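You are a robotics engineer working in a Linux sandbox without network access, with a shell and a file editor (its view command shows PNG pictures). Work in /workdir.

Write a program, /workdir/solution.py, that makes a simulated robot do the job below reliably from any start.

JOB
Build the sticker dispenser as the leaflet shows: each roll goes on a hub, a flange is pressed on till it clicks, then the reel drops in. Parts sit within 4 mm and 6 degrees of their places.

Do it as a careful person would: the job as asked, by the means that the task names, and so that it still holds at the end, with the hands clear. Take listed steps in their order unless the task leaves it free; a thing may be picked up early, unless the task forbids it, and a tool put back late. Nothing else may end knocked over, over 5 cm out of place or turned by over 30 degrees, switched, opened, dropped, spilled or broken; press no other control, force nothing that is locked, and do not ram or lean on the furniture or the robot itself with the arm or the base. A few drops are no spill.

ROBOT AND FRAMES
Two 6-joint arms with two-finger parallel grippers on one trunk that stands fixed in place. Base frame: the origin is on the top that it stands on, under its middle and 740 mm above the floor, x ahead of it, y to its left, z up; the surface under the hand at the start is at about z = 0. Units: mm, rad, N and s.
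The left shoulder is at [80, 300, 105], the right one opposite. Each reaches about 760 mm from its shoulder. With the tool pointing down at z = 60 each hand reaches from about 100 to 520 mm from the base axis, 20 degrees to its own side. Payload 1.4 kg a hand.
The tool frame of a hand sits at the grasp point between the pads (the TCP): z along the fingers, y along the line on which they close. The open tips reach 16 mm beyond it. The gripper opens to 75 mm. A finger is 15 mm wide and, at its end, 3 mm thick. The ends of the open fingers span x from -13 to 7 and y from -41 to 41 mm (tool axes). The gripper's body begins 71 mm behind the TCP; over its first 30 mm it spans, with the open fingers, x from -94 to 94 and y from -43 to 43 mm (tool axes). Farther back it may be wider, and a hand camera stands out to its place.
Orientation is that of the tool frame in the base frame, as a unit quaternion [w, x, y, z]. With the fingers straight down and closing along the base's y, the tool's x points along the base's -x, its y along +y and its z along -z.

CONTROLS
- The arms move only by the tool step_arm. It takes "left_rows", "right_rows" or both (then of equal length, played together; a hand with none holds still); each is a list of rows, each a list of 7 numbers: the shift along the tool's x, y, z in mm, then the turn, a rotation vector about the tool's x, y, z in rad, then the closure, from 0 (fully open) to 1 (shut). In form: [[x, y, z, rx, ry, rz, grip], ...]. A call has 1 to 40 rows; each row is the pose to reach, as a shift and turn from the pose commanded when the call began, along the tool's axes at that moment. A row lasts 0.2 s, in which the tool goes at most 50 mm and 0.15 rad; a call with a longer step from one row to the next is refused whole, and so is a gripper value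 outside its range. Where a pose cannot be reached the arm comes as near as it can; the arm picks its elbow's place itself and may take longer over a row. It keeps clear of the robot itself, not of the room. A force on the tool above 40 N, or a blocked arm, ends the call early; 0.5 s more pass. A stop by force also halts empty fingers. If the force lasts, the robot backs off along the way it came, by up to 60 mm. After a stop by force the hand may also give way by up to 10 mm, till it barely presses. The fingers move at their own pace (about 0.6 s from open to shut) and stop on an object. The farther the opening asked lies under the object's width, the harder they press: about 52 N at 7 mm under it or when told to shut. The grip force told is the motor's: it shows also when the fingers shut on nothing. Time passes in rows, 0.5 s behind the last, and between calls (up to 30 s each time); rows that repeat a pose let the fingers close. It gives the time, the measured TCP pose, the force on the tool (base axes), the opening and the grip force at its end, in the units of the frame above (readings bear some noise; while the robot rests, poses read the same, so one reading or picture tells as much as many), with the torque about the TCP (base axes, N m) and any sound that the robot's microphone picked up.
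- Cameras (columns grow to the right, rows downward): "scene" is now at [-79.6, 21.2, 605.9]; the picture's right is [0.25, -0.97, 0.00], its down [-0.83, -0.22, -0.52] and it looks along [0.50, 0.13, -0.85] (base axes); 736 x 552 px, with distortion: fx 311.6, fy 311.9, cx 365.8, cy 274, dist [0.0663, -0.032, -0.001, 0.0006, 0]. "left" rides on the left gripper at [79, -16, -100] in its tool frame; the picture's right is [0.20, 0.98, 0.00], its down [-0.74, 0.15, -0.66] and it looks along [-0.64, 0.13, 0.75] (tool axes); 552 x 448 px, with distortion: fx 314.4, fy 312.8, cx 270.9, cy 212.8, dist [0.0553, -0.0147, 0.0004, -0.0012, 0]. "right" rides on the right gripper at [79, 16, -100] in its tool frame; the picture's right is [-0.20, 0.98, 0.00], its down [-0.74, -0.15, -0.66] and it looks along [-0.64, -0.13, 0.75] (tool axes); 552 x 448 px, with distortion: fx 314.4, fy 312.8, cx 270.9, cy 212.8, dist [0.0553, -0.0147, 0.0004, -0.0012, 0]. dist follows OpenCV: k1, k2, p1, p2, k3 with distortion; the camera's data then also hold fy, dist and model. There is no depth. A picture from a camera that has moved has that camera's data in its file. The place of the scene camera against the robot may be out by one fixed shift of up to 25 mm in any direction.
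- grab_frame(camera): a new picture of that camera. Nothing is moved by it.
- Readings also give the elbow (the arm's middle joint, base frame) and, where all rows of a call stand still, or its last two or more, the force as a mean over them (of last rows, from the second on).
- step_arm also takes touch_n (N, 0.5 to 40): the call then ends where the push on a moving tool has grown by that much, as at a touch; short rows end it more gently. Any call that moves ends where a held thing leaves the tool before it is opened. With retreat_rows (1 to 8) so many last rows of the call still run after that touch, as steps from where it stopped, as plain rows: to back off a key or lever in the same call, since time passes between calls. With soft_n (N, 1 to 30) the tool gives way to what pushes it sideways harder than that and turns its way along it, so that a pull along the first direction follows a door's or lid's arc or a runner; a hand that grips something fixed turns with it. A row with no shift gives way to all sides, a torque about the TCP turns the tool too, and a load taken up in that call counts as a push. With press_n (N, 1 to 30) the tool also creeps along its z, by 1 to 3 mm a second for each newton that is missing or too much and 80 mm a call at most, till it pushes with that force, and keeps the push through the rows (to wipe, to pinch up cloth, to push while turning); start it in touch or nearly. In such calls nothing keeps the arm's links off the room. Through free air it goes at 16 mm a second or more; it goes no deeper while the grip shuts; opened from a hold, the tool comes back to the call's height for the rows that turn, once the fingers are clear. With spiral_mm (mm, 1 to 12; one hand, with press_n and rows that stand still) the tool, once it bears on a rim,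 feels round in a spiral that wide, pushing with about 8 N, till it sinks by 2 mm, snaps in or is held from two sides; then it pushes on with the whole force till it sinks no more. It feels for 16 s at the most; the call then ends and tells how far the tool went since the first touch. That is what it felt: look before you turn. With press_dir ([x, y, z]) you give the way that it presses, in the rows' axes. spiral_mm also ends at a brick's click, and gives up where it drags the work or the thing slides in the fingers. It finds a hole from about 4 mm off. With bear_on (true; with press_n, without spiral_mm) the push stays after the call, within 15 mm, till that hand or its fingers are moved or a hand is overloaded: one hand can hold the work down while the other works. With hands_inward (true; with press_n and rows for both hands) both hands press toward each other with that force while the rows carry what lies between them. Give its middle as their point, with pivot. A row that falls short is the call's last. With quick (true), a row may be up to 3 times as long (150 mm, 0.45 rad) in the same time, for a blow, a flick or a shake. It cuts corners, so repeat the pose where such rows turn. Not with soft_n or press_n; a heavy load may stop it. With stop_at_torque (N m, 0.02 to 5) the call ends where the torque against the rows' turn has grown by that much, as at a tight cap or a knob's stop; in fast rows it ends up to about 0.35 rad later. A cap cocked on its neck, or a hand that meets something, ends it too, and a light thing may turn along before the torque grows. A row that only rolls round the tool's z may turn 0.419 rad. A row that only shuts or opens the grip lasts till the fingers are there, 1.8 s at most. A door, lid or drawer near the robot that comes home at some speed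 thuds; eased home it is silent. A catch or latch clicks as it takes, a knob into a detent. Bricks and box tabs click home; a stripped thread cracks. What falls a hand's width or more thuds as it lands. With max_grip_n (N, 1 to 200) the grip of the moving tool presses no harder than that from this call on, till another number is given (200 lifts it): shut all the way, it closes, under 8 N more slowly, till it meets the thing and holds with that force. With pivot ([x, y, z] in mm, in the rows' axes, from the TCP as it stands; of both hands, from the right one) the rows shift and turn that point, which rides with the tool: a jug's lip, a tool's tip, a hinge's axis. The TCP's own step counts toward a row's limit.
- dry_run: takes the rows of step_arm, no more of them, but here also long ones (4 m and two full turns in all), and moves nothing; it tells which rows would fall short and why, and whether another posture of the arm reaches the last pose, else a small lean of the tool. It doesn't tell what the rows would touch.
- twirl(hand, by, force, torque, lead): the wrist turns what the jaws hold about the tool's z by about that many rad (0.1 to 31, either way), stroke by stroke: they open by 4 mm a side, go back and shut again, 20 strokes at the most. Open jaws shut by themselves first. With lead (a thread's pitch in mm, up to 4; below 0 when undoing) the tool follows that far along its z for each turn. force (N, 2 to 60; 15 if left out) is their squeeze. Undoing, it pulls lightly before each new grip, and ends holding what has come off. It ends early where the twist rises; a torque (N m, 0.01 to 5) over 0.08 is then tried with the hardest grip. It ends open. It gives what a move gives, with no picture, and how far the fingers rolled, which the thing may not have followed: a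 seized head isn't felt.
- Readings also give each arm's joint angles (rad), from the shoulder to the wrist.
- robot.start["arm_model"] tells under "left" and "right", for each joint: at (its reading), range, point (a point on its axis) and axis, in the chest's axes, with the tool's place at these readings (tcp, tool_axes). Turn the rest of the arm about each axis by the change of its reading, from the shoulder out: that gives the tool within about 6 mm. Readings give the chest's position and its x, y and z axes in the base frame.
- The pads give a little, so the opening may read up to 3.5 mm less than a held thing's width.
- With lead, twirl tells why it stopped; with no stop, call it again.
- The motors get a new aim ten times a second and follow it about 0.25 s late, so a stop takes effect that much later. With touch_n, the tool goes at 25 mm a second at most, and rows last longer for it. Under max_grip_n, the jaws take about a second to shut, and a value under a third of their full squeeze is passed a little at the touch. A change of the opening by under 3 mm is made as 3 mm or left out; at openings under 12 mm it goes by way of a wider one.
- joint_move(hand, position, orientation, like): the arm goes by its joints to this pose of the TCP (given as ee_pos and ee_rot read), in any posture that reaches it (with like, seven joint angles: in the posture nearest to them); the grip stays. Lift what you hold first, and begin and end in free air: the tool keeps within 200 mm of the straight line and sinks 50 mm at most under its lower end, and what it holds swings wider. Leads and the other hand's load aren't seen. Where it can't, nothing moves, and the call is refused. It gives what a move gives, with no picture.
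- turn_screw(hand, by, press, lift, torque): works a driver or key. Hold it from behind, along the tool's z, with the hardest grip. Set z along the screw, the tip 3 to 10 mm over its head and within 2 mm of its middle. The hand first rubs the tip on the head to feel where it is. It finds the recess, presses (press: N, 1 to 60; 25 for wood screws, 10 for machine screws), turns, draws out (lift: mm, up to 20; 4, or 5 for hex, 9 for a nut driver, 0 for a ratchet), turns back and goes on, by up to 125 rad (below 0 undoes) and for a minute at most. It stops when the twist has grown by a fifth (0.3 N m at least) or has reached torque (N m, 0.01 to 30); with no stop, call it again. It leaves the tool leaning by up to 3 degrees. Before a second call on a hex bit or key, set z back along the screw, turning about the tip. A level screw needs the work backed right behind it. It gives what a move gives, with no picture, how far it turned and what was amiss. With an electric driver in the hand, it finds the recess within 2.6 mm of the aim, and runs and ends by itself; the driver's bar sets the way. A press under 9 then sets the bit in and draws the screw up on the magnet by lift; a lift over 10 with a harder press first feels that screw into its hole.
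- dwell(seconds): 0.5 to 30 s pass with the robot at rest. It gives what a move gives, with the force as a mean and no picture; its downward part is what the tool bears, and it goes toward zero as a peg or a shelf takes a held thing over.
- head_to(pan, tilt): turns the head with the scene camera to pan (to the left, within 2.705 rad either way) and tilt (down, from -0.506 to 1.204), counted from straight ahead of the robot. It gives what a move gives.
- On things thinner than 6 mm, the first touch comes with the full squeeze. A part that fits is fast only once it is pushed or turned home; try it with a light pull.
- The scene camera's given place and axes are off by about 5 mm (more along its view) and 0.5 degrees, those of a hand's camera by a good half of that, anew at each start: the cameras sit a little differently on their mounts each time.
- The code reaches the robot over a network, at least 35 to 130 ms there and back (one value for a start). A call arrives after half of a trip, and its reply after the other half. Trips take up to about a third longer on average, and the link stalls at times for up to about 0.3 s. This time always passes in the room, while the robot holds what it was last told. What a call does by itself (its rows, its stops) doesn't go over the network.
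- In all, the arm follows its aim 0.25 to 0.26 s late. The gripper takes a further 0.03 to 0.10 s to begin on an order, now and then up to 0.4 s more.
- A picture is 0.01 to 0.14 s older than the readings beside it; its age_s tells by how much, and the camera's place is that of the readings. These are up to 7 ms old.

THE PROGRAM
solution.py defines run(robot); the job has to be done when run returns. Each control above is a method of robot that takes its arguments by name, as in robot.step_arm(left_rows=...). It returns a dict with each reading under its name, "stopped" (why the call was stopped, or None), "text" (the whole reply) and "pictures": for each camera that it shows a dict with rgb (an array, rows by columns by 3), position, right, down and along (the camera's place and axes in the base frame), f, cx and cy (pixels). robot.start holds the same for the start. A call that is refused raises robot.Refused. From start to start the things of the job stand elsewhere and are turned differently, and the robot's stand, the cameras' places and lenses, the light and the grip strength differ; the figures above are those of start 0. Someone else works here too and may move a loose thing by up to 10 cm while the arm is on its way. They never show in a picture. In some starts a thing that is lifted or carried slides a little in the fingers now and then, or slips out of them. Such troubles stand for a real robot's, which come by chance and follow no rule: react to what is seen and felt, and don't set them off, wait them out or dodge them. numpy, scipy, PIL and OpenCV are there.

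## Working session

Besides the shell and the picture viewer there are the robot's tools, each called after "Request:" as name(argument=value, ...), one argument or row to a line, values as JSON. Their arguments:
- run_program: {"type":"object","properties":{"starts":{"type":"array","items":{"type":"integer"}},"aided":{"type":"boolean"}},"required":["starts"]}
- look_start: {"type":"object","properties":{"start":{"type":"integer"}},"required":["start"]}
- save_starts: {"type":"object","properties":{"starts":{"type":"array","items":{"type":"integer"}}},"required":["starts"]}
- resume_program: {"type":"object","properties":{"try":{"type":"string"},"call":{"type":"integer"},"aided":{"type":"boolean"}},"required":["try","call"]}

Start 0 reads:
t: 0.0
left_ee_pos: [397.1, 296.5, 109.7]
left_ee_rot: [-0.012, 0.0, 1.0, -0.003]
left_force: [0.3, 0.3, 0.4]
left_wrist_torque: [0.0, 0.02, 0.01]
left_finger_gap: 74.9
left_grip_force: 0.0
left_joint angles: [0.007, 0.45, 0.0, 1.337, 1.381, 1.566, 0.007]
left_elbow: [194.9, 298.9, 342.9]
right_ee_pos: [397.8, -296.6, 118.1]
right_ee_rot: [-0.018, -0.001, 1.0, 0.002]
right_force: [1.0, 0.7, -0.2]
right_wrist_torque: [-0.01, -0.01, -0.02]
right_finger_gap: 74.9
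right_grip_force: 0.1
right_joint angles: [0.007, 0.466, 0.0, 1.283, 1.429, 1.567, 0.005]
right_elbow: [199.0, -299.0, 341.0]
chest position: [0.0, -0.0, 104.9]
chest axes: [[1.0, 0.0, 0.0], [0.0, 1.0, 0.0], [0.0, 0.0, 1.0]]
head pan, tilt: [0.258, 1.023]
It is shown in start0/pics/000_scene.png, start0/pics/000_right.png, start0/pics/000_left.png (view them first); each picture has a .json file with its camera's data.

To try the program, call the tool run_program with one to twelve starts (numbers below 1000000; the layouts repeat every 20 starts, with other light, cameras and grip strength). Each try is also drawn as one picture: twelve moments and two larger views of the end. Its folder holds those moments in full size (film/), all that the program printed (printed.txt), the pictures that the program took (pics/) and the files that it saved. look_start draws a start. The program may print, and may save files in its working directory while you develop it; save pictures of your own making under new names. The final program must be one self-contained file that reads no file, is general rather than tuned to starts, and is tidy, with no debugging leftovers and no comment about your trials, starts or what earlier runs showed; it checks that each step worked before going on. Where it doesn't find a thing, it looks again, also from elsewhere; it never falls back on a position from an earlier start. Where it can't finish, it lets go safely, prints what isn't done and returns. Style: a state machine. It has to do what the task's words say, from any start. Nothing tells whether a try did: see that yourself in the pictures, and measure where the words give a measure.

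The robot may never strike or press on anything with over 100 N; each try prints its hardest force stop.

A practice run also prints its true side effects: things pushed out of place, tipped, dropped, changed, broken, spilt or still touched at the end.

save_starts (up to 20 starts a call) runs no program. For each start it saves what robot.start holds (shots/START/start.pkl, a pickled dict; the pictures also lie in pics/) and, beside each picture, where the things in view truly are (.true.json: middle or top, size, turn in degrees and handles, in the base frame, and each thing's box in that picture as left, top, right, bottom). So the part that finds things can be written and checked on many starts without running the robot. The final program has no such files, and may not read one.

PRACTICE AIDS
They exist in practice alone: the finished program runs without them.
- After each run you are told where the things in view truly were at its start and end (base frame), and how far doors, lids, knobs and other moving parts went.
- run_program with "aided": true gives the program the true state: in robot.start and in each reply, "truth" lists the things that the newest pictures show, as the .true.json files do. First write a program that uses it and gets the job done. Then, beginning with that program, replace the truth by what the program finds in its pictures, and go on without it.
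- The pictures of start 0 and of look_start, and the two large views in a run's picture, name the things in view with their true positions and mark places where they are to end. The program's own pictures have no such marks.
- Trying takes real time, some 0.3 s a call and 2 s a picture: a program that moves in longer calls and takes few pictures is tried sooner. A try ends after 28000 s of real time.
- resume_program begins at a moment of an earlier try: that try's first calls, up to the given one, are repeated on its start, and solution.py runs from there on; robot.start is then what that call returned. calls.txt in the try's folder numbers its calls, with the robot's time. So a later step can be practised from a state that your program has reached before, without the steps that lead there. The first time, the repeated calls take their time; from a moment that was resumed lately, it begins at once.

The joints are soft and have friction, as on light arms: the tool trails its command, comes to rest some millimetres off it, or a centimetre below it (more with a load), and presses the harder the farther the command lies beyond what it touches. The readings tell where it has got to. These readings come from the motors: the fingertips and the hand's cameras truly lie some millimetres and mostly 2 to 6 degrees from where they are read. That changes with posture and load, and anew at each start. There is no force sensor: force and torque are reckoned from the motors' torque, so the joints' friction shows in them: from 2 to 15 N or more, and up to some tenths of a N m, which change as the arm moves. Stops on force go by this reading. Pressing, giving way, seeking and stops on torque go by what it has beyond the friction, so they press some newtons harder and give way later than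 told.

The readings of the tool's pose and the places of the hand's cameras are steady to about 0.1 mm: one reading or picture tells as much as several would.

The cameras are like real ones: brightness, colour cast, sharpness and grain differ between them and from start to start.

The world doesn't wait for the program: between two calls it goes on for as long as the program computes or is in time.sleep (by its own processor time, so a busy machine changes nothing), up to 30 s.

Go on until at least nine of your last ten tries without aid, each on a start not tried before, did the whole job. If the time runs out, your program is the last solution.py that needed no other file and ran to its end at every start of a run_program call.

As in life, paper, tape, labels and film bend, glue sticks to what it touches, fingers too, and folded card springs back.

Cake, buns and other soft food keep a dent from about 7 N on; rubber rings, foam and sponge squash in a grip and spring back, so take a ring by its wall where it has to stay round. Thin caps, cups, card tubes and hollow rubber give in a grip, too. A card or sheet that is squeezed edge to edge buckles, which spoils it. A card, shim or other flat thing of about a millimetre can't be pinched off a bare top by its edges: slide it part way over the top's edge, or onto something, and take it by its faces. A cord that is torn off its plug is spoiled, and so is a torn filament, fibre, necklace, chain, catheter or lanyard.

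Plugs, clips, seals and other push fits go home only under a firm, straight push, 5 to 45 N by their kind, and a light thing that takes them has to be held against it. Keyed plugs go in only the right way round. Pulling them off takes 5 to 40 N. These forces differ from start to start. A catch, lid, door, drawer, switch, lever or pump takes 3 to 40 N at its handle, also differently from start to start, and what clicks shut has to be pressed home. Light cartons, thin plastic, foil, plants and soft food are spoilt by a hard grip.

```bash
cd /workdir; ls -laR . | head -50; nproc; free -g; python3 -c "import numpy, scipy, cv2, PIL; print(numpy.__version__, scipy.__version__, cv2.__version__, PIL.__version__)"
```

```text
.:
total 16
drwxr-xr-x  4 agent agent 4096 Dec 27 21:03 .
drwxr-xr-x 22 root  root  4096 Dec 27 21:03 ..
drwxr-xr-x  2 agent agent 4096 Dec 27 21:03 pics
drwxr-xr-x  3 agent agent 4096 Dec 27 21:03 start0

./pics:
total 8
drwxr-xr-x 2 agent agent 4096 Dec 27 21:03 .
drwxr-xr-x 4 agent agent 4096 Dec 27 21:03 ..

./start0:
total 12
drwxr-xr-x 3 agent agent 4096 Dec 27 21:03 .
drwxr-xr-x 4 agent agent 4096 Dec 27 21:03 ..
drwxr-xr-x 2 agent agent 4096 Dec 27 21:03 pics

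./start0/pics:
total 1304
drwxr-xr-x 2 agent agent   4096 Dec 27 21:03 .
drwxr-xr-x 3 agent agent   4096 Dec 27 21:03 ..
-rw-r--r-- 1 agent agent    275 Jan  1  1970 000_left.json
-rw-r--r-- 1 agent agent 380209 Jan  1  1970 000_left.png
-rw-r--r-- 1 agent agent    277 Jan  1  1970 000_right.json
-rw-r--r-- 1 agent agent 324649 Jan  1  1970 000_right.png
-rw-r--r-- 1 agent agent    270 Jan  1  1970 000_scene.json
-rw-r--r-- 1 agent agent 602481 Jan  1  1970 000_scene.png
2
               total        used        free      shared  buff/cache   available
Mem:               3           0           3           0           0           3
Swap:              0           0           0
2.3.5 1.16.1 4.12.0 12.3.0
```

View /workdir/start0/pics/000_scene.png

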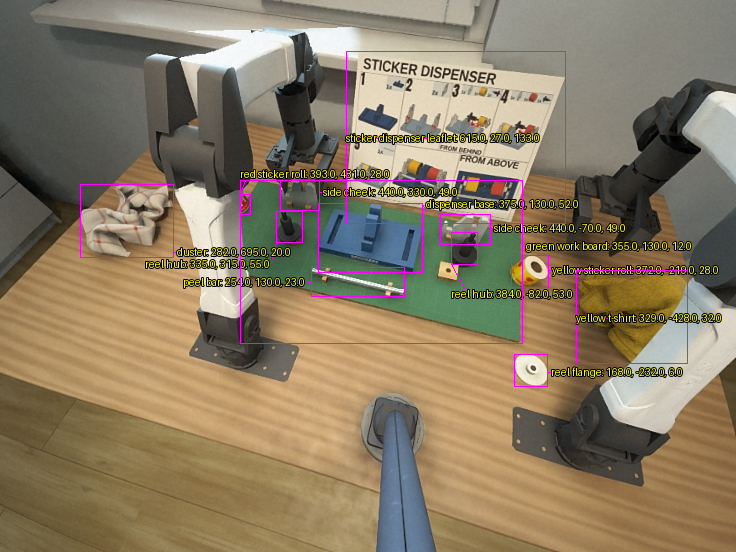

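View /workdir/start0/pics/000_right.png

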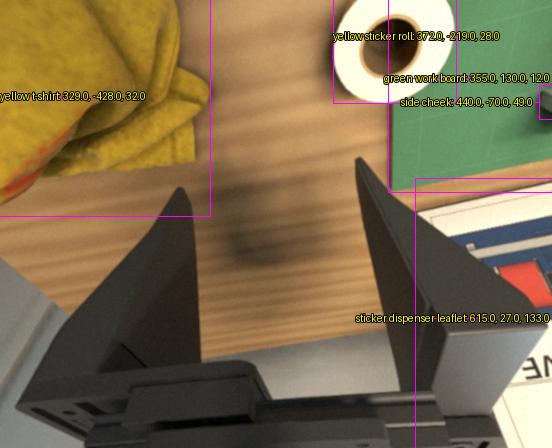

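View /workdir/start0/pics/000_left.png

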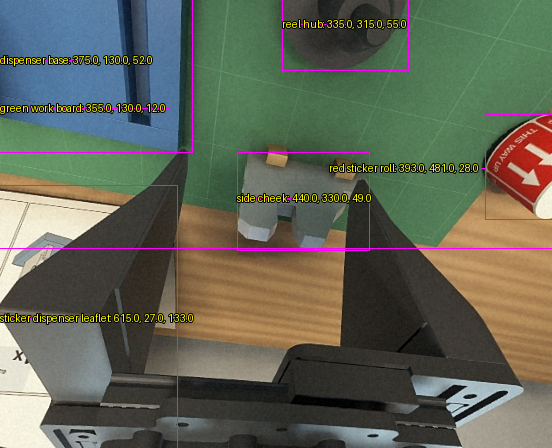

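Request:
save_starts(
  starts=[0,1,2,3,4,5,6,7,8,9,10,11,12,13,14,15,16,17,18,19],
)

```text
shots/0: start.pkl, pics/000_scene.true.json, pics/000_right.true.json, pics/000_left.true.json
shots/1: start.pkl, pics/000_scene.true.json, pics/000_right.true.json, pics/000_left.true.json
shots/2: start.pkl, pics/000_scene.true.json, pics/000_right.true.json, pics/000_left.true.json
shots/3: start.pkl, pics/000_scene.true.json, pics/000_right.true.json, pics/000_left.true.json
shots/4: start.pkl, pics/000_scene.true.json, pics/000_right.true.json, pics/000_left.true.json
shots/5: start.pkl, pics/000_scene.true.json, pics/000_right.true.json, pics/000_left.true.json
shots/6: start.pkl, pics/000_scene.true.json, pics/000_right.true.json, pics/000_left.true.json
shots/7: start.pkl, pics/000_scene.true.json, pics/000_right.true.json, pics/000_left.true.json
shots/8: start.pkl, pics/000_scene.true.json, pics/000_right.true.json, pics/000_left.true.json
shots/9: start.pkl, pics/000_scene.true.json, pics/000_right.true.json, pics/000_left.true.json
shots/10: start.pkl, pics/000_scene.true.json, pics/000_right.true.json, pics/000_left.true.json
shots/11: start.pkl, pics/000_scene.true.json, pics/000_right.true.json, pics/000_left.true.json
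shots/12: start.pkl, pics/000_scene.true.json, pics/000_right.true.json, pics/000_left.true.json
shots/13: start.pkl, pics/000_scene.true.json, pics/000_right.true.json, pics/000_left.true.json
shots/14: start.pkl, pics/000_scene.true.json, pics/000_right.true.json, pics/000_left.true.json
shots/15: start.pkl, pics/000_scene.true.json, pics/000_right.true.json, pics/000_left.true.json
shots/16: start.pkl, pics/000_scene.true.json, pics/000_right.true.json, pics/000_left.true.json
shots/17: start.pkl, pics/000_scene.true.json, pics/000_right.true.json, pics/000_left.true.json
shots/18: start.pkl, pics/000_scene.true.json, pics/000_right.true.json, pics/000_left.true.json
shots/19: start.pkl, pics/000_scene.true.json, pics/000_right.true.json, pics/000_left.true.json
```

```bash
cd /workdir; cat start0/pics/*.json; ls -R shots | head -40
```

```text
{"position": [321.0, 280.5, 211.4], "right": [-0.2042, 0.9789, -0.0003], "down": [0.7537, 0.1575, 0.6382], "along": [0.6247, 0.1301, -0.7699], "f": 314.4, "cx": 270.9, "cy": 212.8, "fy": 312.8, "dist": [0.0553, -0.0147, 0.0004, -0.0012, 0], "model": "radial", "age_s": 0.041}{"position": [322.8, -281.0, 222.0], "right": [0.2001, 0.9798, -0.0041], "down": [0.7617, -0.1529, 0.6296], "along": [0.6163, -0.1291, -0.7769], "f": 314.4, "cx": 270.9, "cy": 212.8, "fy": 312.8, "dist": [0.0553, -0.0147, 0.0004, -0.0012, 0], "model": "radial", "age_s": 0.013}{"position": [-79.6, 21.2, 605.9], "right": [0.2548, -0.967, 0.0], "down": [-0.8252, -0.2175, -0.5214], "along": [0.5042, 0.1329, -0.8533], "f": 311.6, "cx": 365.8, "cy": 274.0, "fy": 311.9, "dist": [0.0663, -0.032, -0.001, 0.0006, 0], "model": "radial", "age_s": 0.026}shots:
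0
1
10
11
12
13
14
15
16
17
18
19
2
3
4
5
6
7
8
9

shots/0:
pics
start.pkl

shots/0/pics:
000_left.json
000_left.png
000_left.true.json
000_right.json
000_right.png
000_right.true.json
000_scene.json
000_scene.png
000_scene.true.json

shots/1:
pics
start.pkl
```

```bash
cd /workdir; cat shots/0/pics/000_scene.true.json | python3 -m json.tool --compact; python3 -c "
import pickle
d=pickle.load(open('shots/0/start.pkl','rb'))
for k,v in d.items():
    if k=='pictures':
        for c,p in v.items(): print(c,{a:(b if a!='rgb' else b.shape) for a,b in p.items()})
    else: print(k,repr(v))
"
```

```text
{"time_s":0.0,"things":[{"name":"dispenser base","centre":[375.0,130.0,52.0],"size":[220.0,120.0,85.0],"yaw":-90.0,"tilt":0,"foot_top_z":[9.0,94.0],"box":[318,203,422,272]},{"name":"side cheek","centre":[440.0,330.0,49.0],"size":[10.0,90.0,79.0],"yaw":180.0,"tilt":0,"foot_top_z":[9.0,88.0],"box":[280,180,319,210]},{"name":"reel hub","centre":[335.0,315.0,55.0],"size":[58.0,58.0,88.0],"yaw":90.0,"tilt":0,"foot_top_z":[11.0,99.0],"box":[276,211,302,242]},{"name":"yellow sticker roll","centre":[372.0,-219.0,28.0],"size":[54.0,54.0,42.0],"yaw":35.0,"tilt":18,"foot_top_z":[-3.0,60.0],"box":[511,255,548,287]},{"name":"side cheek","centre":[440.0,-70.0,49.0],"size":[10.0,90.0,79.0],"yaw":180.0,"tilt":0,"foot_top_z":[9.0,88.0],"box":[440,214,490,244]},{"name":"reel hub","centre":[384.0,-82.0,53.0],"size":[58.0,58.0,88.0],"yaw":-92.0,"tilt":0,"foot_top_z":[9.0,97.0],"box":[451,232,477,264]},{"name":"red sticker roll","centre":[393.0,481.0,28.0],"size":[54.0,54.0,42.0],"yaw":-145.0,"tilt":16,"foot_top_z":[-3.0,58.0],"box":[240,194,250,214]},{"name":"peel bar","centre":[254.0,130.0,23.0],"size":[200.0,16.0,16.0],"yaw":-90.0,"tilt":11,"foot_top_z":[13.0,32.0],"box":[311,267,404,296]},{"name":"reel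 flange","centre":[168.0,-232.0,6.0],"size":[58.0,58.0,12.0],"yaw":-104.0,"tilt":0,"foot_top_z":[0.0,12.0],"box":[514,354,547,386]},{"name":"yellow t-shirt","centre":[329.0,-428.0,32.0],"corners":[[212.0,-475.0,8.0],[285.0,-527.0,2.0],[429.0,-357.0,4.0],[380.0,-327.0,4.0]],"top_z":111.0,"own_corners":[[325.0,-349.0,1.0],[333.0,-421.0,1.0],[231.0,-477.0,1.0],[406.0,-373.0,1.0]],"lies_open":0.2,"neck":[307.0,-512.0,5.0],"box":[576,270,687,363]},{"name":"green work board","centre":[355.0,130.0,12.0],"size":[680.0,280.0,23.0],"yaw":-90.0,"tilt":0,"foot_top_z":[0.0,23.0],"box":[240,180,522,343]},{"name":"sticker dispenser leaflet","centre":[615.0,27.0,133.0],"size":[420.0,193.0,265.0],"yaw":-88.0,"tilt":0,"foot_top_z":[0.0,265.0],"box":[346,51,565,223]},{"name":"duster","centre":[282.0,695.0,20.0],"corners":[[186.0,731.0,3.0],[235.0,616.0,1.0],[401.0,663.0,24.0],[281.0,807.0,14.0]],"top_z":64.0,"own_corners":[[341.0,718.0,1.0],[401.0,663.0,24.0],[206.0,648.0,1.0],[282.0,795.0,1.0]],"lies_open":0.23,"box":[80,184,173,257]}]}
stopped None
text 't: 0.0\nleft_ee_pos: [397.1, 296.5, 109.7]\nleft_ee_rot: [-0.012, 0.0, 1.0, -0.003]\nleft_force: [0.3, 0.3, 0.4]\nleft_wrist_torque: [0.0, 0.02, 0.01]\nleft_finger_gap: 74.9\nleft_grip_force: 0.0\nleft_joint angles: [0.007, 0.45, 0.0, 1.337, 1.381, 1.566, 0.007]\nleft_elbow: [194.9, 298.9, 342.9]\nright_ee_pos: [397.8, -296.6, 118.1]\nright_ee_rot: [-0.018, -0.001, 1.0, 0.002]\nright_force: [1.0, 0.7, -0.2]\nright_wrist_torque: [-0.01, -0.01, -0.02]\nright_finger_gap: 74.9\nright_grip_force: 0.1\nright_joint angles: [0.007, 0.466, 0.0, 1.283, 1.429, 1.567, 0.005]\nright_elbow: [199.0, -299.0, 341.0]\nchest position: [0.0, -0.0, 104.9]\nchest axes: [[1.0, 0.0, 0.0], [0.0, 1.0, 0.0], [0.0, 0.0, 1.0]]\nhead pan, tilt: [0.258, 1.023]'
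t 0.0
left_ee_pos [397.1, 296.5, 109.7]
left_ee_rot [-0.012, 0.0, 1.0, -0.003]
left_force [0.3, 0.3, 0.4]
left_wrist_torque [0.0, 0.02, 0.01]
left_finger_gap 74.9
left_grip_force 0.0
left_joint angles [0.007, 0.45, 0.0, 1.337, 1.381, 1.566, 0.007]
left_elbow [194.9, 298.9, 342.9]
right_ee_pos [397.8, -296.6, 118.1]
right_ee_rot [-0.018, -0.001, 1.0, 0.002]
right_force [1.0, 0.7, -0.2]
right_wrist_torque [-0.01, -0.01, -0.02]
right_finger_gap 74.9
right_grip_force 0.1
right_joint angles [0.007, 0.466, 0.0, 1.283, 1.429, 1.567, 0.005]
right_elbow [199.0, -299.0, 341.0]
chest position [0.0, -0.0, 104.9]
chest axes [[1.0, 0.0, 0.0], [0.0, 1.0, 0.0], [0.0, 0.0, 1.0]]
head pan, tilt [0.258, 1.023]
scene {'position': array([-79.6,  21.2, 605.9]), 'right': array([ 0.2548, -0.967 ,  0.    ]), 'down': array([-0.8252, -0.2175, -0.5214]), 'along': array([ 0.5042,  0.1329, -0.8533]), 'f': 311.6, 'cx': 365.8, 'cy': 274.0, 'fy': 311.9, 'dist': array([ 0.0663, -0.032 , -0.001 ,  0.0006,  0.    ]), 'model': 'radial', 'age_s': 0.026, 'rgb': (552, 736, 3)}
right {'position': array([ 322.8, -281. ,  222. ]), 'right': array([ 0.2001,  0.9798, -0.0041]), 'down': array([ 0.7617, -0.1529,  0.6296]), 'along': array([ 0.6163, -0.1291, -0.7769]), 'f': 314.4, 'cx': 270.9, 'cy': 212.8, 'fy': 312.8, 'dist': array([ 0.0553, -0.0147,  0.0004, -0.0012,  0.    ]), 'model': 'radial', 'age_s': 0.013, 'rgb': (448, 552, 3)}
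left {'position': array([321. , 280.5, 211.4]), 'right': array([-2.042e-01,  9.789e-01, -3.000e-04]), 'down': array([0.7537, 0.1575, 0.6382]), 'along': array([ 0.6247,  0.1301, -0.7699]), 'f': 314.4, 'cx': 270.9, 'cy': 212.8, 'fy': 312.8, 'dist': array([ 0.0553, -0.0147,  0.0004, -0.0012,  0.    ]), 'model': 'radial', 'age_s': 0.041, 'rgb': (448, 552, 3)}
arm_model {'left': {'at': [0.00698, 0.45047, 0.0, 1.33605, 1.38003, 1.56556, 0.00681], 'range': [[-2.58309, 3.01942], [-1.53589, 2.05949], [0.0, 0.0], [0.03491, 3.05433], [-1.53589, 1.53589], [0.03491, 3.10669], [-2.05949, 2.05949]], 'point': [[60.0, 300.0, -40.9], [80.0, 299.8, 0.0], [80.0, 299.8, 0.0], [194.9, 299.0, 237.7], [447.1, 297.3, 243.8], [484.7, 297.1, 168.9], [444.4, 297.2, 134.6]], 'axis': [[0.0, 0.0, -1.0], [0.0069, 1.0, 0.0], [0.0, 0.0, 0.0], [0.0069, 1.0, 0.0], [0.0069, 1.0, 0.0], [0.9997, -0.0069, -0.025], [0.025, 0.005, 0.9997]], 'slides': [False, False, False, False, False, False, False], 'tcp': [397.1, 296.5, 4.7], 'tool_axes': [[-0.9997, 0.0, 0.025], [-0.0001, 1.0, -0.005], [-0.025, -0.005, -0.9997]]}, 'right': {'at': [0.00681, 0.46653, 0.0, 1.28194, 1.4296, 1.56696, 0.00524], 'range': [[-2.58309, 3.01942], [-1.53589, 2.05949], [0.0, 0.0], [0.03491, 3.05433], [-1.53589, 1.53589], [0.03491, 3.10669], [-2.05949, 2.05949]], 'point': [[60.0, -300.0, -40.9], [80.0, -299.8, 0.0], [80.0, -299.8, 0.0], [198.7, -299.0, 235.8], [450.5, -297.3, 251.6], [487.2, -297.1, 176.2], [446.5, -297.3, 142.4]], 'axis': [[0.0, 0.0, 1.0], [-0.0068, 1.0, 0.0], [0.0, 0.0, 0.0], [-0.0068, 1.0, 0.0], [-0.0068, 1.0, 0.0], [-0.9993, -0.0068, 0.0365], [-0.0365, 0.0036, -0.9993]], 'slides': [False, False, False, False, False, False, False], 'tcp': [397.7, -296.8, 13.1], 'tool_axes': [[-0.9993, -0.0015, 0.0365], [-0.0013, 1.0, 0.0037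], [-0.0365, 0.0036, -0.9993]]}}
```

```bash
cd /workdir; python3 -c "
from PIL import Image
im=Image.open('shots/0/pics/000_scene.png'); print(im.size)
im.crop((330,40,580,230)).resize((1250,950),Image.LANCZOS).save('pics/leaf.png')
im.crop((220,160,580,400)).resize((1440,960),Image.LANCZOS).save('pics/board.png')
"
```

```text
(736, 552)
```

View /workdir/pics/leaf.png

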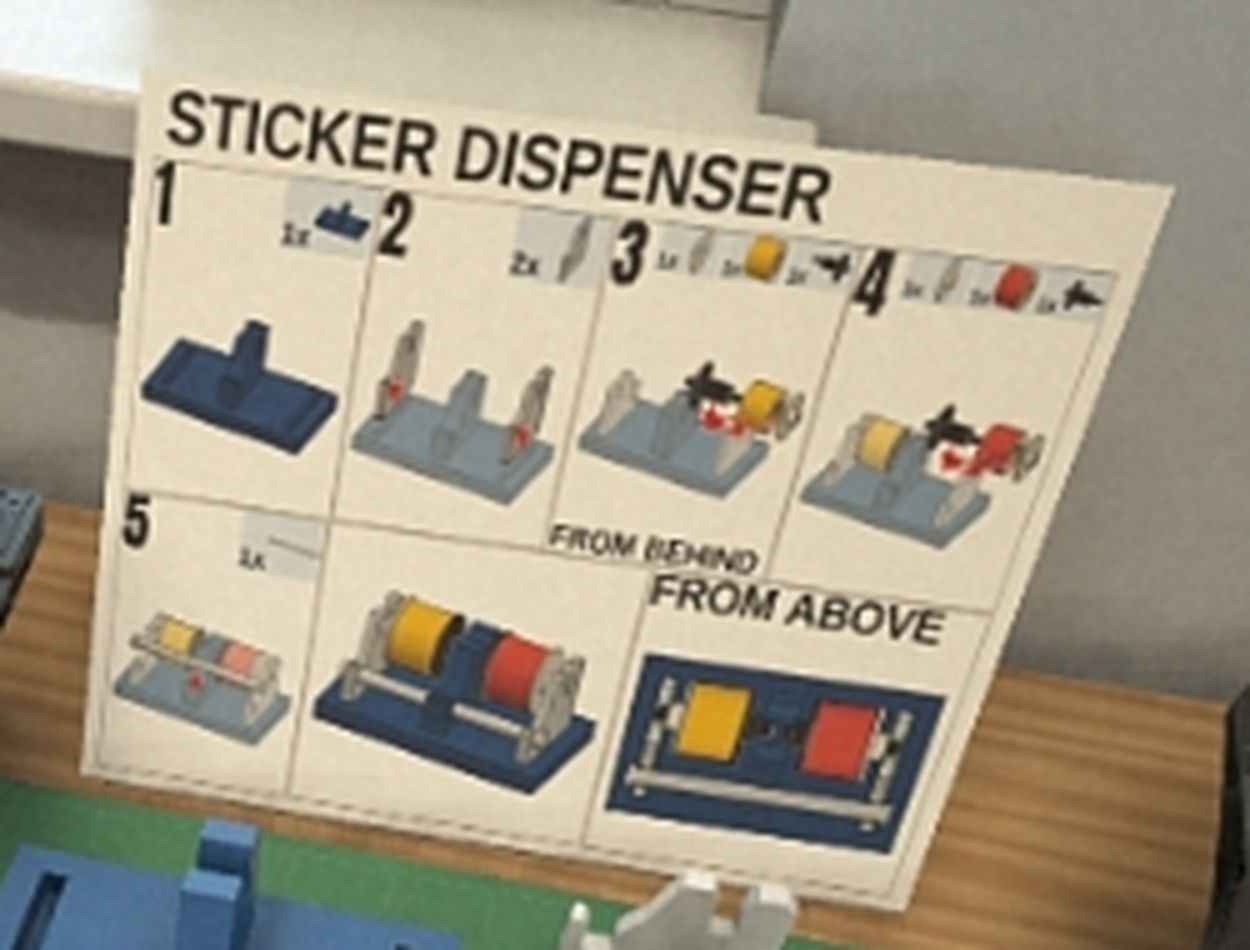

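View /workdir/pics/board.png

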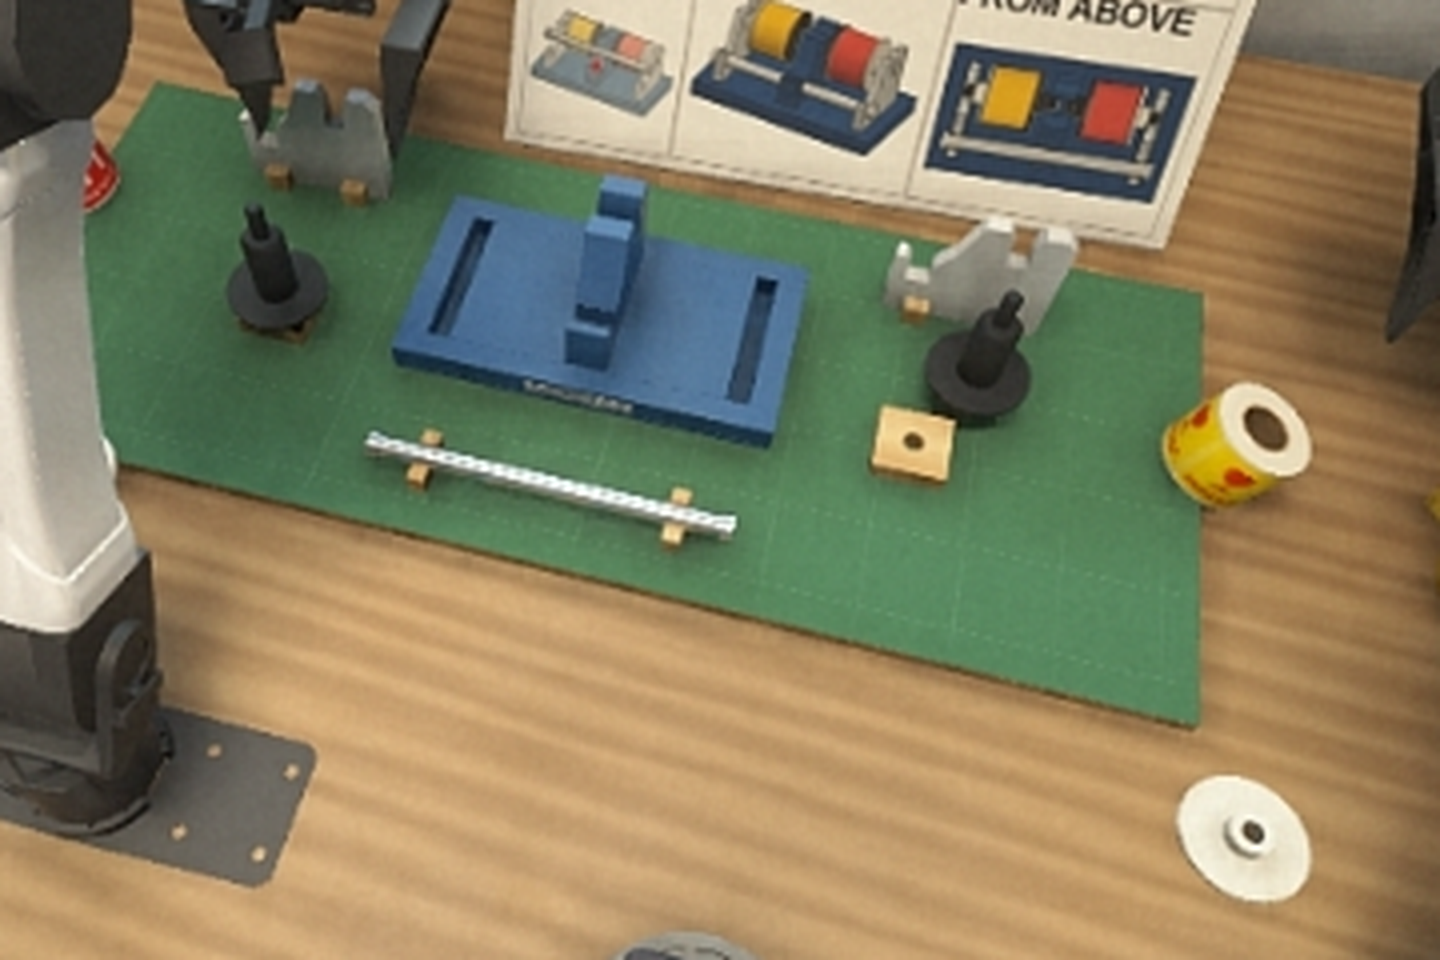

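```bash
cd /workdir; python3 -c "
import json,glob
for s in range(20):
    seen={}
    print('--- start',s)
    for c in ['scene','left','right']:
        for t in json.load(open(f'shots/{s}/pics/000_{c}.true.json'))['things']:
            k=(t['name'],tuple(t['centre']))
            if k in seen: continue
            seen[k]=1
            print('  ',c[0],t['name'],t['centre'],t.get('size'),t.get('yaw'),t.get('tilt'),t.get('foot_top_z'))
" > truth.txt; head -150 truth.txt
```

```text
--- start 0
   s dispenser base [375.0, 130.0, 52.0] [220.0, 120.0, 85.0] -90.0 0 [9.0, 94.0]
   s side cheek [440.0, 330.0, 49.0] [10.0, 90.0, 79.0] 180.0 0 [9.0, 88.0]
   s reel hub [335.0, 315.0, 55.0] [58.0, 58.0, 88.0] 90.0 0 [11.0, 99.0]
   s yellow sticker roll [372.0, -219.0, 28.0] [54.0, 54.0, 42.0] 35.0 18 [-3.0, 60.0]
   s side cheek [440.0, -70.0, 49.0] [10.0, 90.0, 79.0] 180.0 0 [9.0, 88.0]
   s reel hub [384.0, -82.0, 53.0] [58.0, 58.0, 88.0] -92.0 0 [9.0, 97.0]
   s red sticker roll [393.0, 481.0, 28.0] [54.0, 54.0, 42.0] -145.0 16 [-3.0, 58.0]
   s peel bar [254.0, 130.0, 23.0] [200.0, 16.0, 16.0] -90.0 11 [13.0, 32.0]
   s reel flange [168.0, -232.0, 6.0] [58.0, 58.0, 12.0] -104.0 0 [0.0, 12.0]
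   s yellow t-shirt [329.0, -428.0, 32.0] None None None None
   s green work board [355.0, 130.0, 12.0] [680.0, 280.0, 23.0] -90.0 0 [0.0, 23.0]
   s sticker dispenser leaflet [615.0, 27.0, 133.0] [420.0, 193.0, 265.0] -88.0 0 [0.0, 265.0]
   s duster [282.0, 695.0, 20.0] None None None None
--- start 1
   s dispenser base [374.0, 102.0, 52.0] [220.0, 120.0, 85.0] 91.0 0 [9.0, 94.0]
   s side cheek [440.0, 330.0, 49.0] [10.0, 90.0, 79.0] -180.0 0 [9.0, 88.0]
   s reel hub [389.0, 289.0, 46.0] [58.0, 58.0, 88.0] 174.0 39 [-9.0, 102.0]
   s yellow sticker roll [406.0, -226.0, 27.0] [54.0, 54.0, 42.0] 24.0 14 [-2.0, 56.0]
   s side cheek [440.0, -70.0, 49.0] [10.0, 90.0, 79.0] 180.0 0 [9.0, 88.0]
   s reel hub [377.0, -88.0, 53.0] [58.0, 58.0, 88.0] -8.0 0 [9.0, 97.0]
   s red sticker roll [414.0, 424.0, 30.0] [54.0, 54.0, 42.0] -99.0 0 [9.0, 51.0]
   s peel bar [254.0, 130.0, 23.0] [200.0, 16.0, 16.0] -90.0 11 [13.0, 32.0]
   s reel flange [269.0, 525.0, 6.0] [58.0, 58.0, 12.0] 16.0 0 [0.0, 12.0]
   s reel flange [88.0, -125.0, 6.0] [58.0, 58.0, 12.0] 152.0 0 [0.0, 12.0]
   s yellow t-shirt [329.0, -428.0, 32.0] None None None None
   s green work board [355.0, 130.0, 12.0] [680.0, 280.0, 23.0] -90.0 0 [0.0, 23.0]
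   s sticker dispenser leaflet [613.0, 163.0, 133.0] [420.0, 193.0, 265.0] -89.0 0 [0.0, 265.0]
   s duster [282.0, 695.0, 20.0] None None None None
--- start 2
   s dispenser base [325.0, -220.0, 52.0] [220.0, 120.0, 85.0] -90.0 0 [9.0, 94.0]
   s side cheek [390.0, -20.0, 49.0] [10.0, 90.0, 79.0] -180.0 0 [9.0, 88.0]
   s reel hub [334.0, -16.0, 53.0] [58.0, 58.0, 88.0] -162.0 0 [9.0, 97.0]
   s yellow sticker roll [360.0, -569.0, 28.0] [54.0, 54.0, 42.0] -179.0 17 [0.0, 56.0]
   s side cheek [390.0, -420.0, 49.0] [10.0, 90.0, 79.0] -180.0 0 [9.0, 88.0]
   s reel hub [299.0, -324.0, 42.0] [58.0, 58.0, 88.0] 1.0 79 [0.0, 84.0]
   s red sticker roll [200.0, -65.0, 30.0] [54.0, 54.0, 42.0] -117.0 0 [9.0, 51.0]
   s peel bar [204.0, -220.0, 23.0] [200.0, 16.0, 16.0] -90.0 11 [13.0, 32.0]
   s reel flange [244.0, 190.0, 6.0] [58.0, 58.0, 12.0] -90.0 0 [0.0, 12.0]
   s reel flange [203.0, -590.0, 6.0] [58.0, 58.0, 12.0] -65.0 0 [0.0, 12.0]
   s green work board [305.0, -220.0, 12.0] [680.0, 280.0, 23.0] -90.0 0 [0.0, 23.0]
   s sticker dispenser leaflet [558.0, -195.0, 133.0] [420.0, 193.0, 265.0] -90.0 0 [0.0, 265.0]
   s duster [232.0, 345.0, 20.0] None None None None
--- start 3
   s dispenser base [390.0, 221.0, 52.0] [220.0, 120.0, 85.0] -70.0 0 [9.0, 94.0]
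   s side cheek [440.0, 430.0, 49.0] [10.0, 90.0, 79.0] 180.0 0 [9.0, 88.0]
   s reel hub [335.0, 415.0, 55.0] [58.0, 58.0, 88.0] 90.0 0 [11.0, 99.0]
   s yellow sticker roll [396.0, -105.0, 30.0] [54.0, 54.0, 42.0] 165.0 0 [9.0, 51.0]
   s side cheek [440.0, 30.0, 49.0] [10.0, 90.0, 79.0] 180.0 0 [9.0, 88.0]
   s reel hub [335.0, 45.0, 55.0] [58.0, 58.0, 88.0] 90.0 0 [11.0, 99.0]
   s red sticker roll [453.0, 557.0, 30.0] [54.0, 54.0, 42.0] -63.0 0 [9.0, 51.0]
   s peel bar [254.0, 230.0, 23.0] [200.0, 16.0, 16.0] -90.0 11 [13.0, 32.0]
   s reel flange [57.0, 481.0, 6.0] [58.0, 58.0, 12.0] -171.0 0 [0.0, 12.0]
   s reel flange [133.0, 16.0, 6.0] [58.0, 58.0, 12.0] -41.0 0 [0.0, 12.0]
   s yellow t-shirt [329.0, -328.0, 32.0] None None None None
   s duster [282.0, 795.0, 20.0] None None None None
   s green work board [355.0, 230.0, 12.0] [680.0, 280.0, 23.0] -90.0 0 [0.0, 23.0]
--- start 4
   s dispenser base [375.0, 230.0, 52.0] [220.0, 120.0, 85.0] -90.0 0 [9.0, 94.0]
   s side cheek [440.0, 430.0, 49.0] [10.0, 90.0, 79.0] 180.0 0 [9.0, 88.0]
   s reel hub [335.0, 415.0, 55.0] [58.0, 58.0, 88.0] 90.0 0 [11.0, 99.0]
   s yellow sticker roll [330.0, -92.0, 30.0] [54.0, 54.0, 42.0] -140.0 0 [9.0, 51.0]
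   s side cheek [440.0, 30.0, 49.0] [10.0, 90.0, 79.0] 180.0 0 [9.0, 88.0]
   s reel hub [335.0, 45.0, 55.0] [58.0, 58.0, 88.0] 90.0 0 [11.0, 99.0]
   s peel bar [254.0, 230.0, 23.0] [200.0, 16.0, 16.0] -90.0 11 [13.0, 32.0]
   s reel flange [129.0, 463.0, 6.0] [58.0, 58.0, 12.0] -167.0 0 [0.0, 12.0]
   s reel flange [208.0, -41.0, 13.0] [58.0, 58.0, 12.0] -117.0 15 [-3.0, 29.0]
   s yellow t-shirt [329.0, -328.0, 32.0] None None None None
   s green work board [355.0, 230.0, 12.0] [680.0, 280.0, 23.0] -90.0 0 [0.0, 23.0]
   s sticker dispenser leaflet [631.0, 241.0, 133.0] [420.0, 193.0, 265.0] -91.0 0 [0.0, 265.0]
--- start 5
   s dispenser base [375.0, 30.0, 52.0] [220.0, 120.0, 85.0] -90.0 0 [9.0, 94.0]
   s side cheek [440.0, 230.0, 49.0] [10.0, 90.0, 79.0] 180.0 0 [9.0, 88.0]
   s reel hub [335.0, 215.0, 55.0] [58.0, 58.0, 88.0] 90.0 0 [11.0, 99.0]
   s yellow sticker roll [507.0, -239.0, 27.0] [54.0, 54.0, 42.0] 153.0 15 [-2.0, 57.0]
   s side cheek [440.0, -170.0, 49.0] [10.0, 90.0, 79.0] 180.0 0 [9.0, 88.0]
   s reel hub [412.0, -141.0, 44.0] [58.0, 58.0, 88.0] -82.0 73 [-1.0, 88.0]
   s red sticker roll [261.0, 186.0, 30.0] [54.0, 54.0, 42.0] -98.0 0 [9.0, 51.0]
   s peel bar [254.0, 30.0, 23.0] [200.0, 16.0, 16.0] -90.0 11 [13.0, 32.0]
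   s reel flange [263.0, 367.0, 15.0] [58.0, 58.0, 12.0] -34.0 0 [9.0, 21.0]
   s reel flange [246.0, -201.0, 15.0] [58.0, 58.0, 12.0] -119.0 0 [9.0, 21.0]
   s yellow t-shirt [329.0, -528.0, 32.0] None None None None
   s green work board [355.0, 30.0, 12.0] [680.0, 280.0, 23.0] -90.0 0 [0.0, 23.0]
   s sticker dispenser leaflet [618.0, 45.0, 133.0] [420.0, 193.0, 265.0] -92.0 0 [0.0, 265.0]
   s duster [282.0, 595.0, 20.0] None None None None
--- start 6
   s dispenser base [375.0, 30.0, 52.0] [220.0, 120.0, 85.0] -90.0 0 [9.0, 94.0]
   s side cheek [440.0, 230.0, 49.0] [10.0, 90.0, 79.0] 180.0 0 [9.0, 88.0]
   s reel hub [373.0, 206.0, 53.0] [58.0, 58.0, 88.0] 65.0 0 [9.0, 97.0]
   s yellow sticker roll [431.0, -304.0, 30.0] [54.0, 54.0, 42.0] -105.0 0 [9.0, 51.0]
   s side cheek [440.0, -170.0, 49.0] [10.0, 90.0, 79.0] 180.0 0 [9.0, 88.0]
   s reel hub [327.0, -187.0, 53.0] [58.0, 58.0, 88.0] -160.0 0 [9.0, 97.0]
   s red sticker roll [428.0, 346.0, 30.0] [54.0, 54.0, 42.0] 87.0 0 [9.0, 51.0]
   s peel bar [254.0, 30.0, 23.0] [200.0, 16.0, 16.0] -90.0 11 [13.0, 32.0]
   s reel flange [241.0, 251.0, 15.0] [58.0, 58.0, 12.0] -85.0 0 [9.0, 21.0]
   s reel flange [223.0, -195.0, 15.0] [58.0, 58.0, 12.0] 73.0 0 [9.0, 21.0]
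   s yellow t-shirt [329.0, -528.0, 32.0] None None None None
   s green work board [355.0, 30.0, 12.0] [680.0, 280.0, 23.0] -90.0 0 [0.0, 23.0]
   s duster [282.0, 595.0, 20.0] None None None None
   s sticker dispenser leaflet [625.0, 26.0, 133.0] [420.0, 193.0, 265.0] -91.0 0 [0.0, 265.0]
--- start 7
   s dispenser base [401.0, 104.0, 52.0] [220.0, 120.0, 85.0] 85.0 0 [9.0, 94.0]
   s side cheek [440.0, 330.0, 49.0] [10.0, 90.0, 79.0] -180.0 0 [9.0, 88.0]
   s reel hub [388.0, 336.0, 46.0] [58.0, 58.0, 88.0] -101.0 39 [-12.0, 105.0]
   s yellow sticker roll [402.0, -200.0, 30.0] [54.0, 54.0, 42.0] 17.0 0 [9.0, 51.0]
   s side cheek [440.0, -70.0, 49.0] [10.0, 90.0, 79.0] 180.0 0 [9.0, 88.0]
   s reel hub [335.0, -55.0, 55.0] [58.0, 58.0, 88.0] 90.0 0 [11.0, 99.0]
   s red sticker roll [387.0, 445.0, 30.0] [54.0, 54.0, 42.0] -6.0 0 [9.0, 51.0]
   s peel bar [254.0, 130.0, 23.0] [200.0, 16.0, 16.0] -90.0 11 [13.0, 32.0]
   s reel flange [207.0, -151.0, 13.0] [58.0, 58.0, 12.0] -22.0 15 [-2.0, 29.0]
   s yellow t-shirt [329.0, -428.0, 32.0] None None None None
   s green work board [355.0, 130.0, 12.0] [680.0, 280.0, 23.0] -90.0 0 [0.0, 23.0]
   s sticker dispenser leaflet [628.0, 128.0, 133.0] [420.0, 193.0, 265.0] -90.0 0 [0.0, 265.0]
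   s duster [282.0, 695.0, 20.0] None None None None
--- start 8
   s dispenser base [375.0, 30.0, 52.0] [220.0, 120.0, 85.0] -90.0 0 [9.0, 94.0]
   s side cheek [440.0, 230.0, 49.0] [10.0, 90.0, 79.0] 180.0 0 [9.0, 88.0]
   s reel hub [428.0, 171.0, 28.0] [58.0, 58.0, 88.0] -175.0 110 [-18.0, 75.0]
   s yellow sticker roll [362.0, -292.0, 30.0] [54.0, 54.0, 42.0] -112.0 0 [9.0, 51.0]
   s side cheek [440.0, -170.0, 49.0] [10.0, 90.0, 79.0] 180.0 0 [9.0, 88.0]
   s reel hub [411.0, -144.0, 44.0] [58.0, 58.0, 88.0] 93.0 72 [-1.0, 89.0]
   s red sticker roll [402.0, 346.0, 30.0] [54.0, 54.0, 42.0] -128.0 0 [9.0, 51.0]
   s peel bar [254.0, 30.0, 23.0] [200.0, 16.0, 16.0] -90.0 11 [13.0, 32.0]
   s reel flange [196.0, 260.0, 11.0] [58.0, 58.0, 12.0] 98.0 11 [-1.0, 24.0]
   s reel flange [213.0, -189.0, 15.0] [58.0, 58.0, 12.0] 63.0 18 [-3.0, 33.0]
   s yellow t-shirt [329.0, -528.0, 32.0] None None None None
   s green work board [355.0, 30.0, 12.0] [680.0, 280.0, 23.0] -90.0 0 [0.0, 23.0]
   s sticker dispenser leaflet [631.0, 86.0, 133.0] [420.0, 193.0, 265.0] -90.0 0 [0.0, 265.0]
   s duster [282.0, 595.0, 20.0] None None None None
--- start 9
   s dispenser base [375.0, 130.0, 52.0] [220.0, 120.0, 85.0] -90.0 0 [9.0, 94.0]
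   s side cheek [440.0, 330.0, 49.0] [10.0, 90.0, 79.0] 180.0 0 [9.0, 88.0]
   s reel hub [341.0, 284.0, 53.0] [58.0, 58.0, 88.0] -87.0 0 [9.0, 97.0]
   s yellow sticker roll [421.0, -202.0, 30.0] [54.0, 54.0, 42.0] -60.0 0 [9.0, 51.0]
   s side cheek [440.0, -70.0, 49.0] [10.0, 90.0, 79.0] 180.0 0 [9.0, 88.0]
   s reel hub [335.0, -55.0, 55.0] [58.0, 58.0, 88.0] 90.0 0 [11.0, 99.0]
   s red sticker roll [375.0, 488.0, 26.0] [54.0, 54.0, 42.0] 69.0 13 [-2.0, 55.0]
   s peel bar [254.0, 130.0, 23.0] [200.0, 16.0, 16.0] -90.0 11 [13.0, 32.0]
   s reel flange [222.0, -239.0, 6.0] [58.0, 58.0, 12.0] 68.0 0 [0.0, 12.0]
   s yellow t-shirt [329.0, -428.0, 32.0] None None None None
   s green work board [355.0, 130.0, 12.0] [680.0, 280.0, 23.0] -90.0 0 [0.0, 23.0]
   s sticker dispenser leaflet [615.0, 112.0, 133.0] [420.0, 193.0, 265.0] -91.0 0 [0.0, 265.0]
   s duster [282.0, 695.0, 20.0] None None None None
--- start 10
   s dispenser base [346.0, 24.0, 52.0] [220.0, 120.0, 85.0] -173.0 0 [9.0, 94.0]
   s side cheek [390.0, 280.0, 49.0] [10.0, 90.0, 79.0] 180.0 0 [9.0, 88.0]
   s reel hub [323.0, 253.0, 53.0] [58.0, 58.0, 88.0] -2.0 0 [9.0, 97.0]
   s yellow sticker roll [335.0, -232.0, 30.0] [54.0, 54.0, 42.0] 155.0 0 [9.0, 51.0]
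   s side cheek [390.0, -120.0, 49.0] [10.0, 90.0, 79.0] 180.0 0 [9.0, 88.0]
   s reel hub [285.0, -105.0, 55.0] [58.0, 58.0, 88.0] 90.0 0 [11.0, 99.0]
```

```bash
cd /workdir; python3 -c "
from PIL import Image,ImageDraw
for g in range(5):
    W=Image.new('RGB',(1472,1104))
    for i in range(4):
        s=g*4+i
        im=Image.open(f'shots/{s}/pics/000_scene.png').convert('RGB'); ImageDraw.Draw(im).text((5,5),str(s),fill=(255,0,0))
        W.paste(im,((i%2)*736,(i//2)*552))
    W.save(f'pics/m{g}.png')
"
```

```text
(no output)
```

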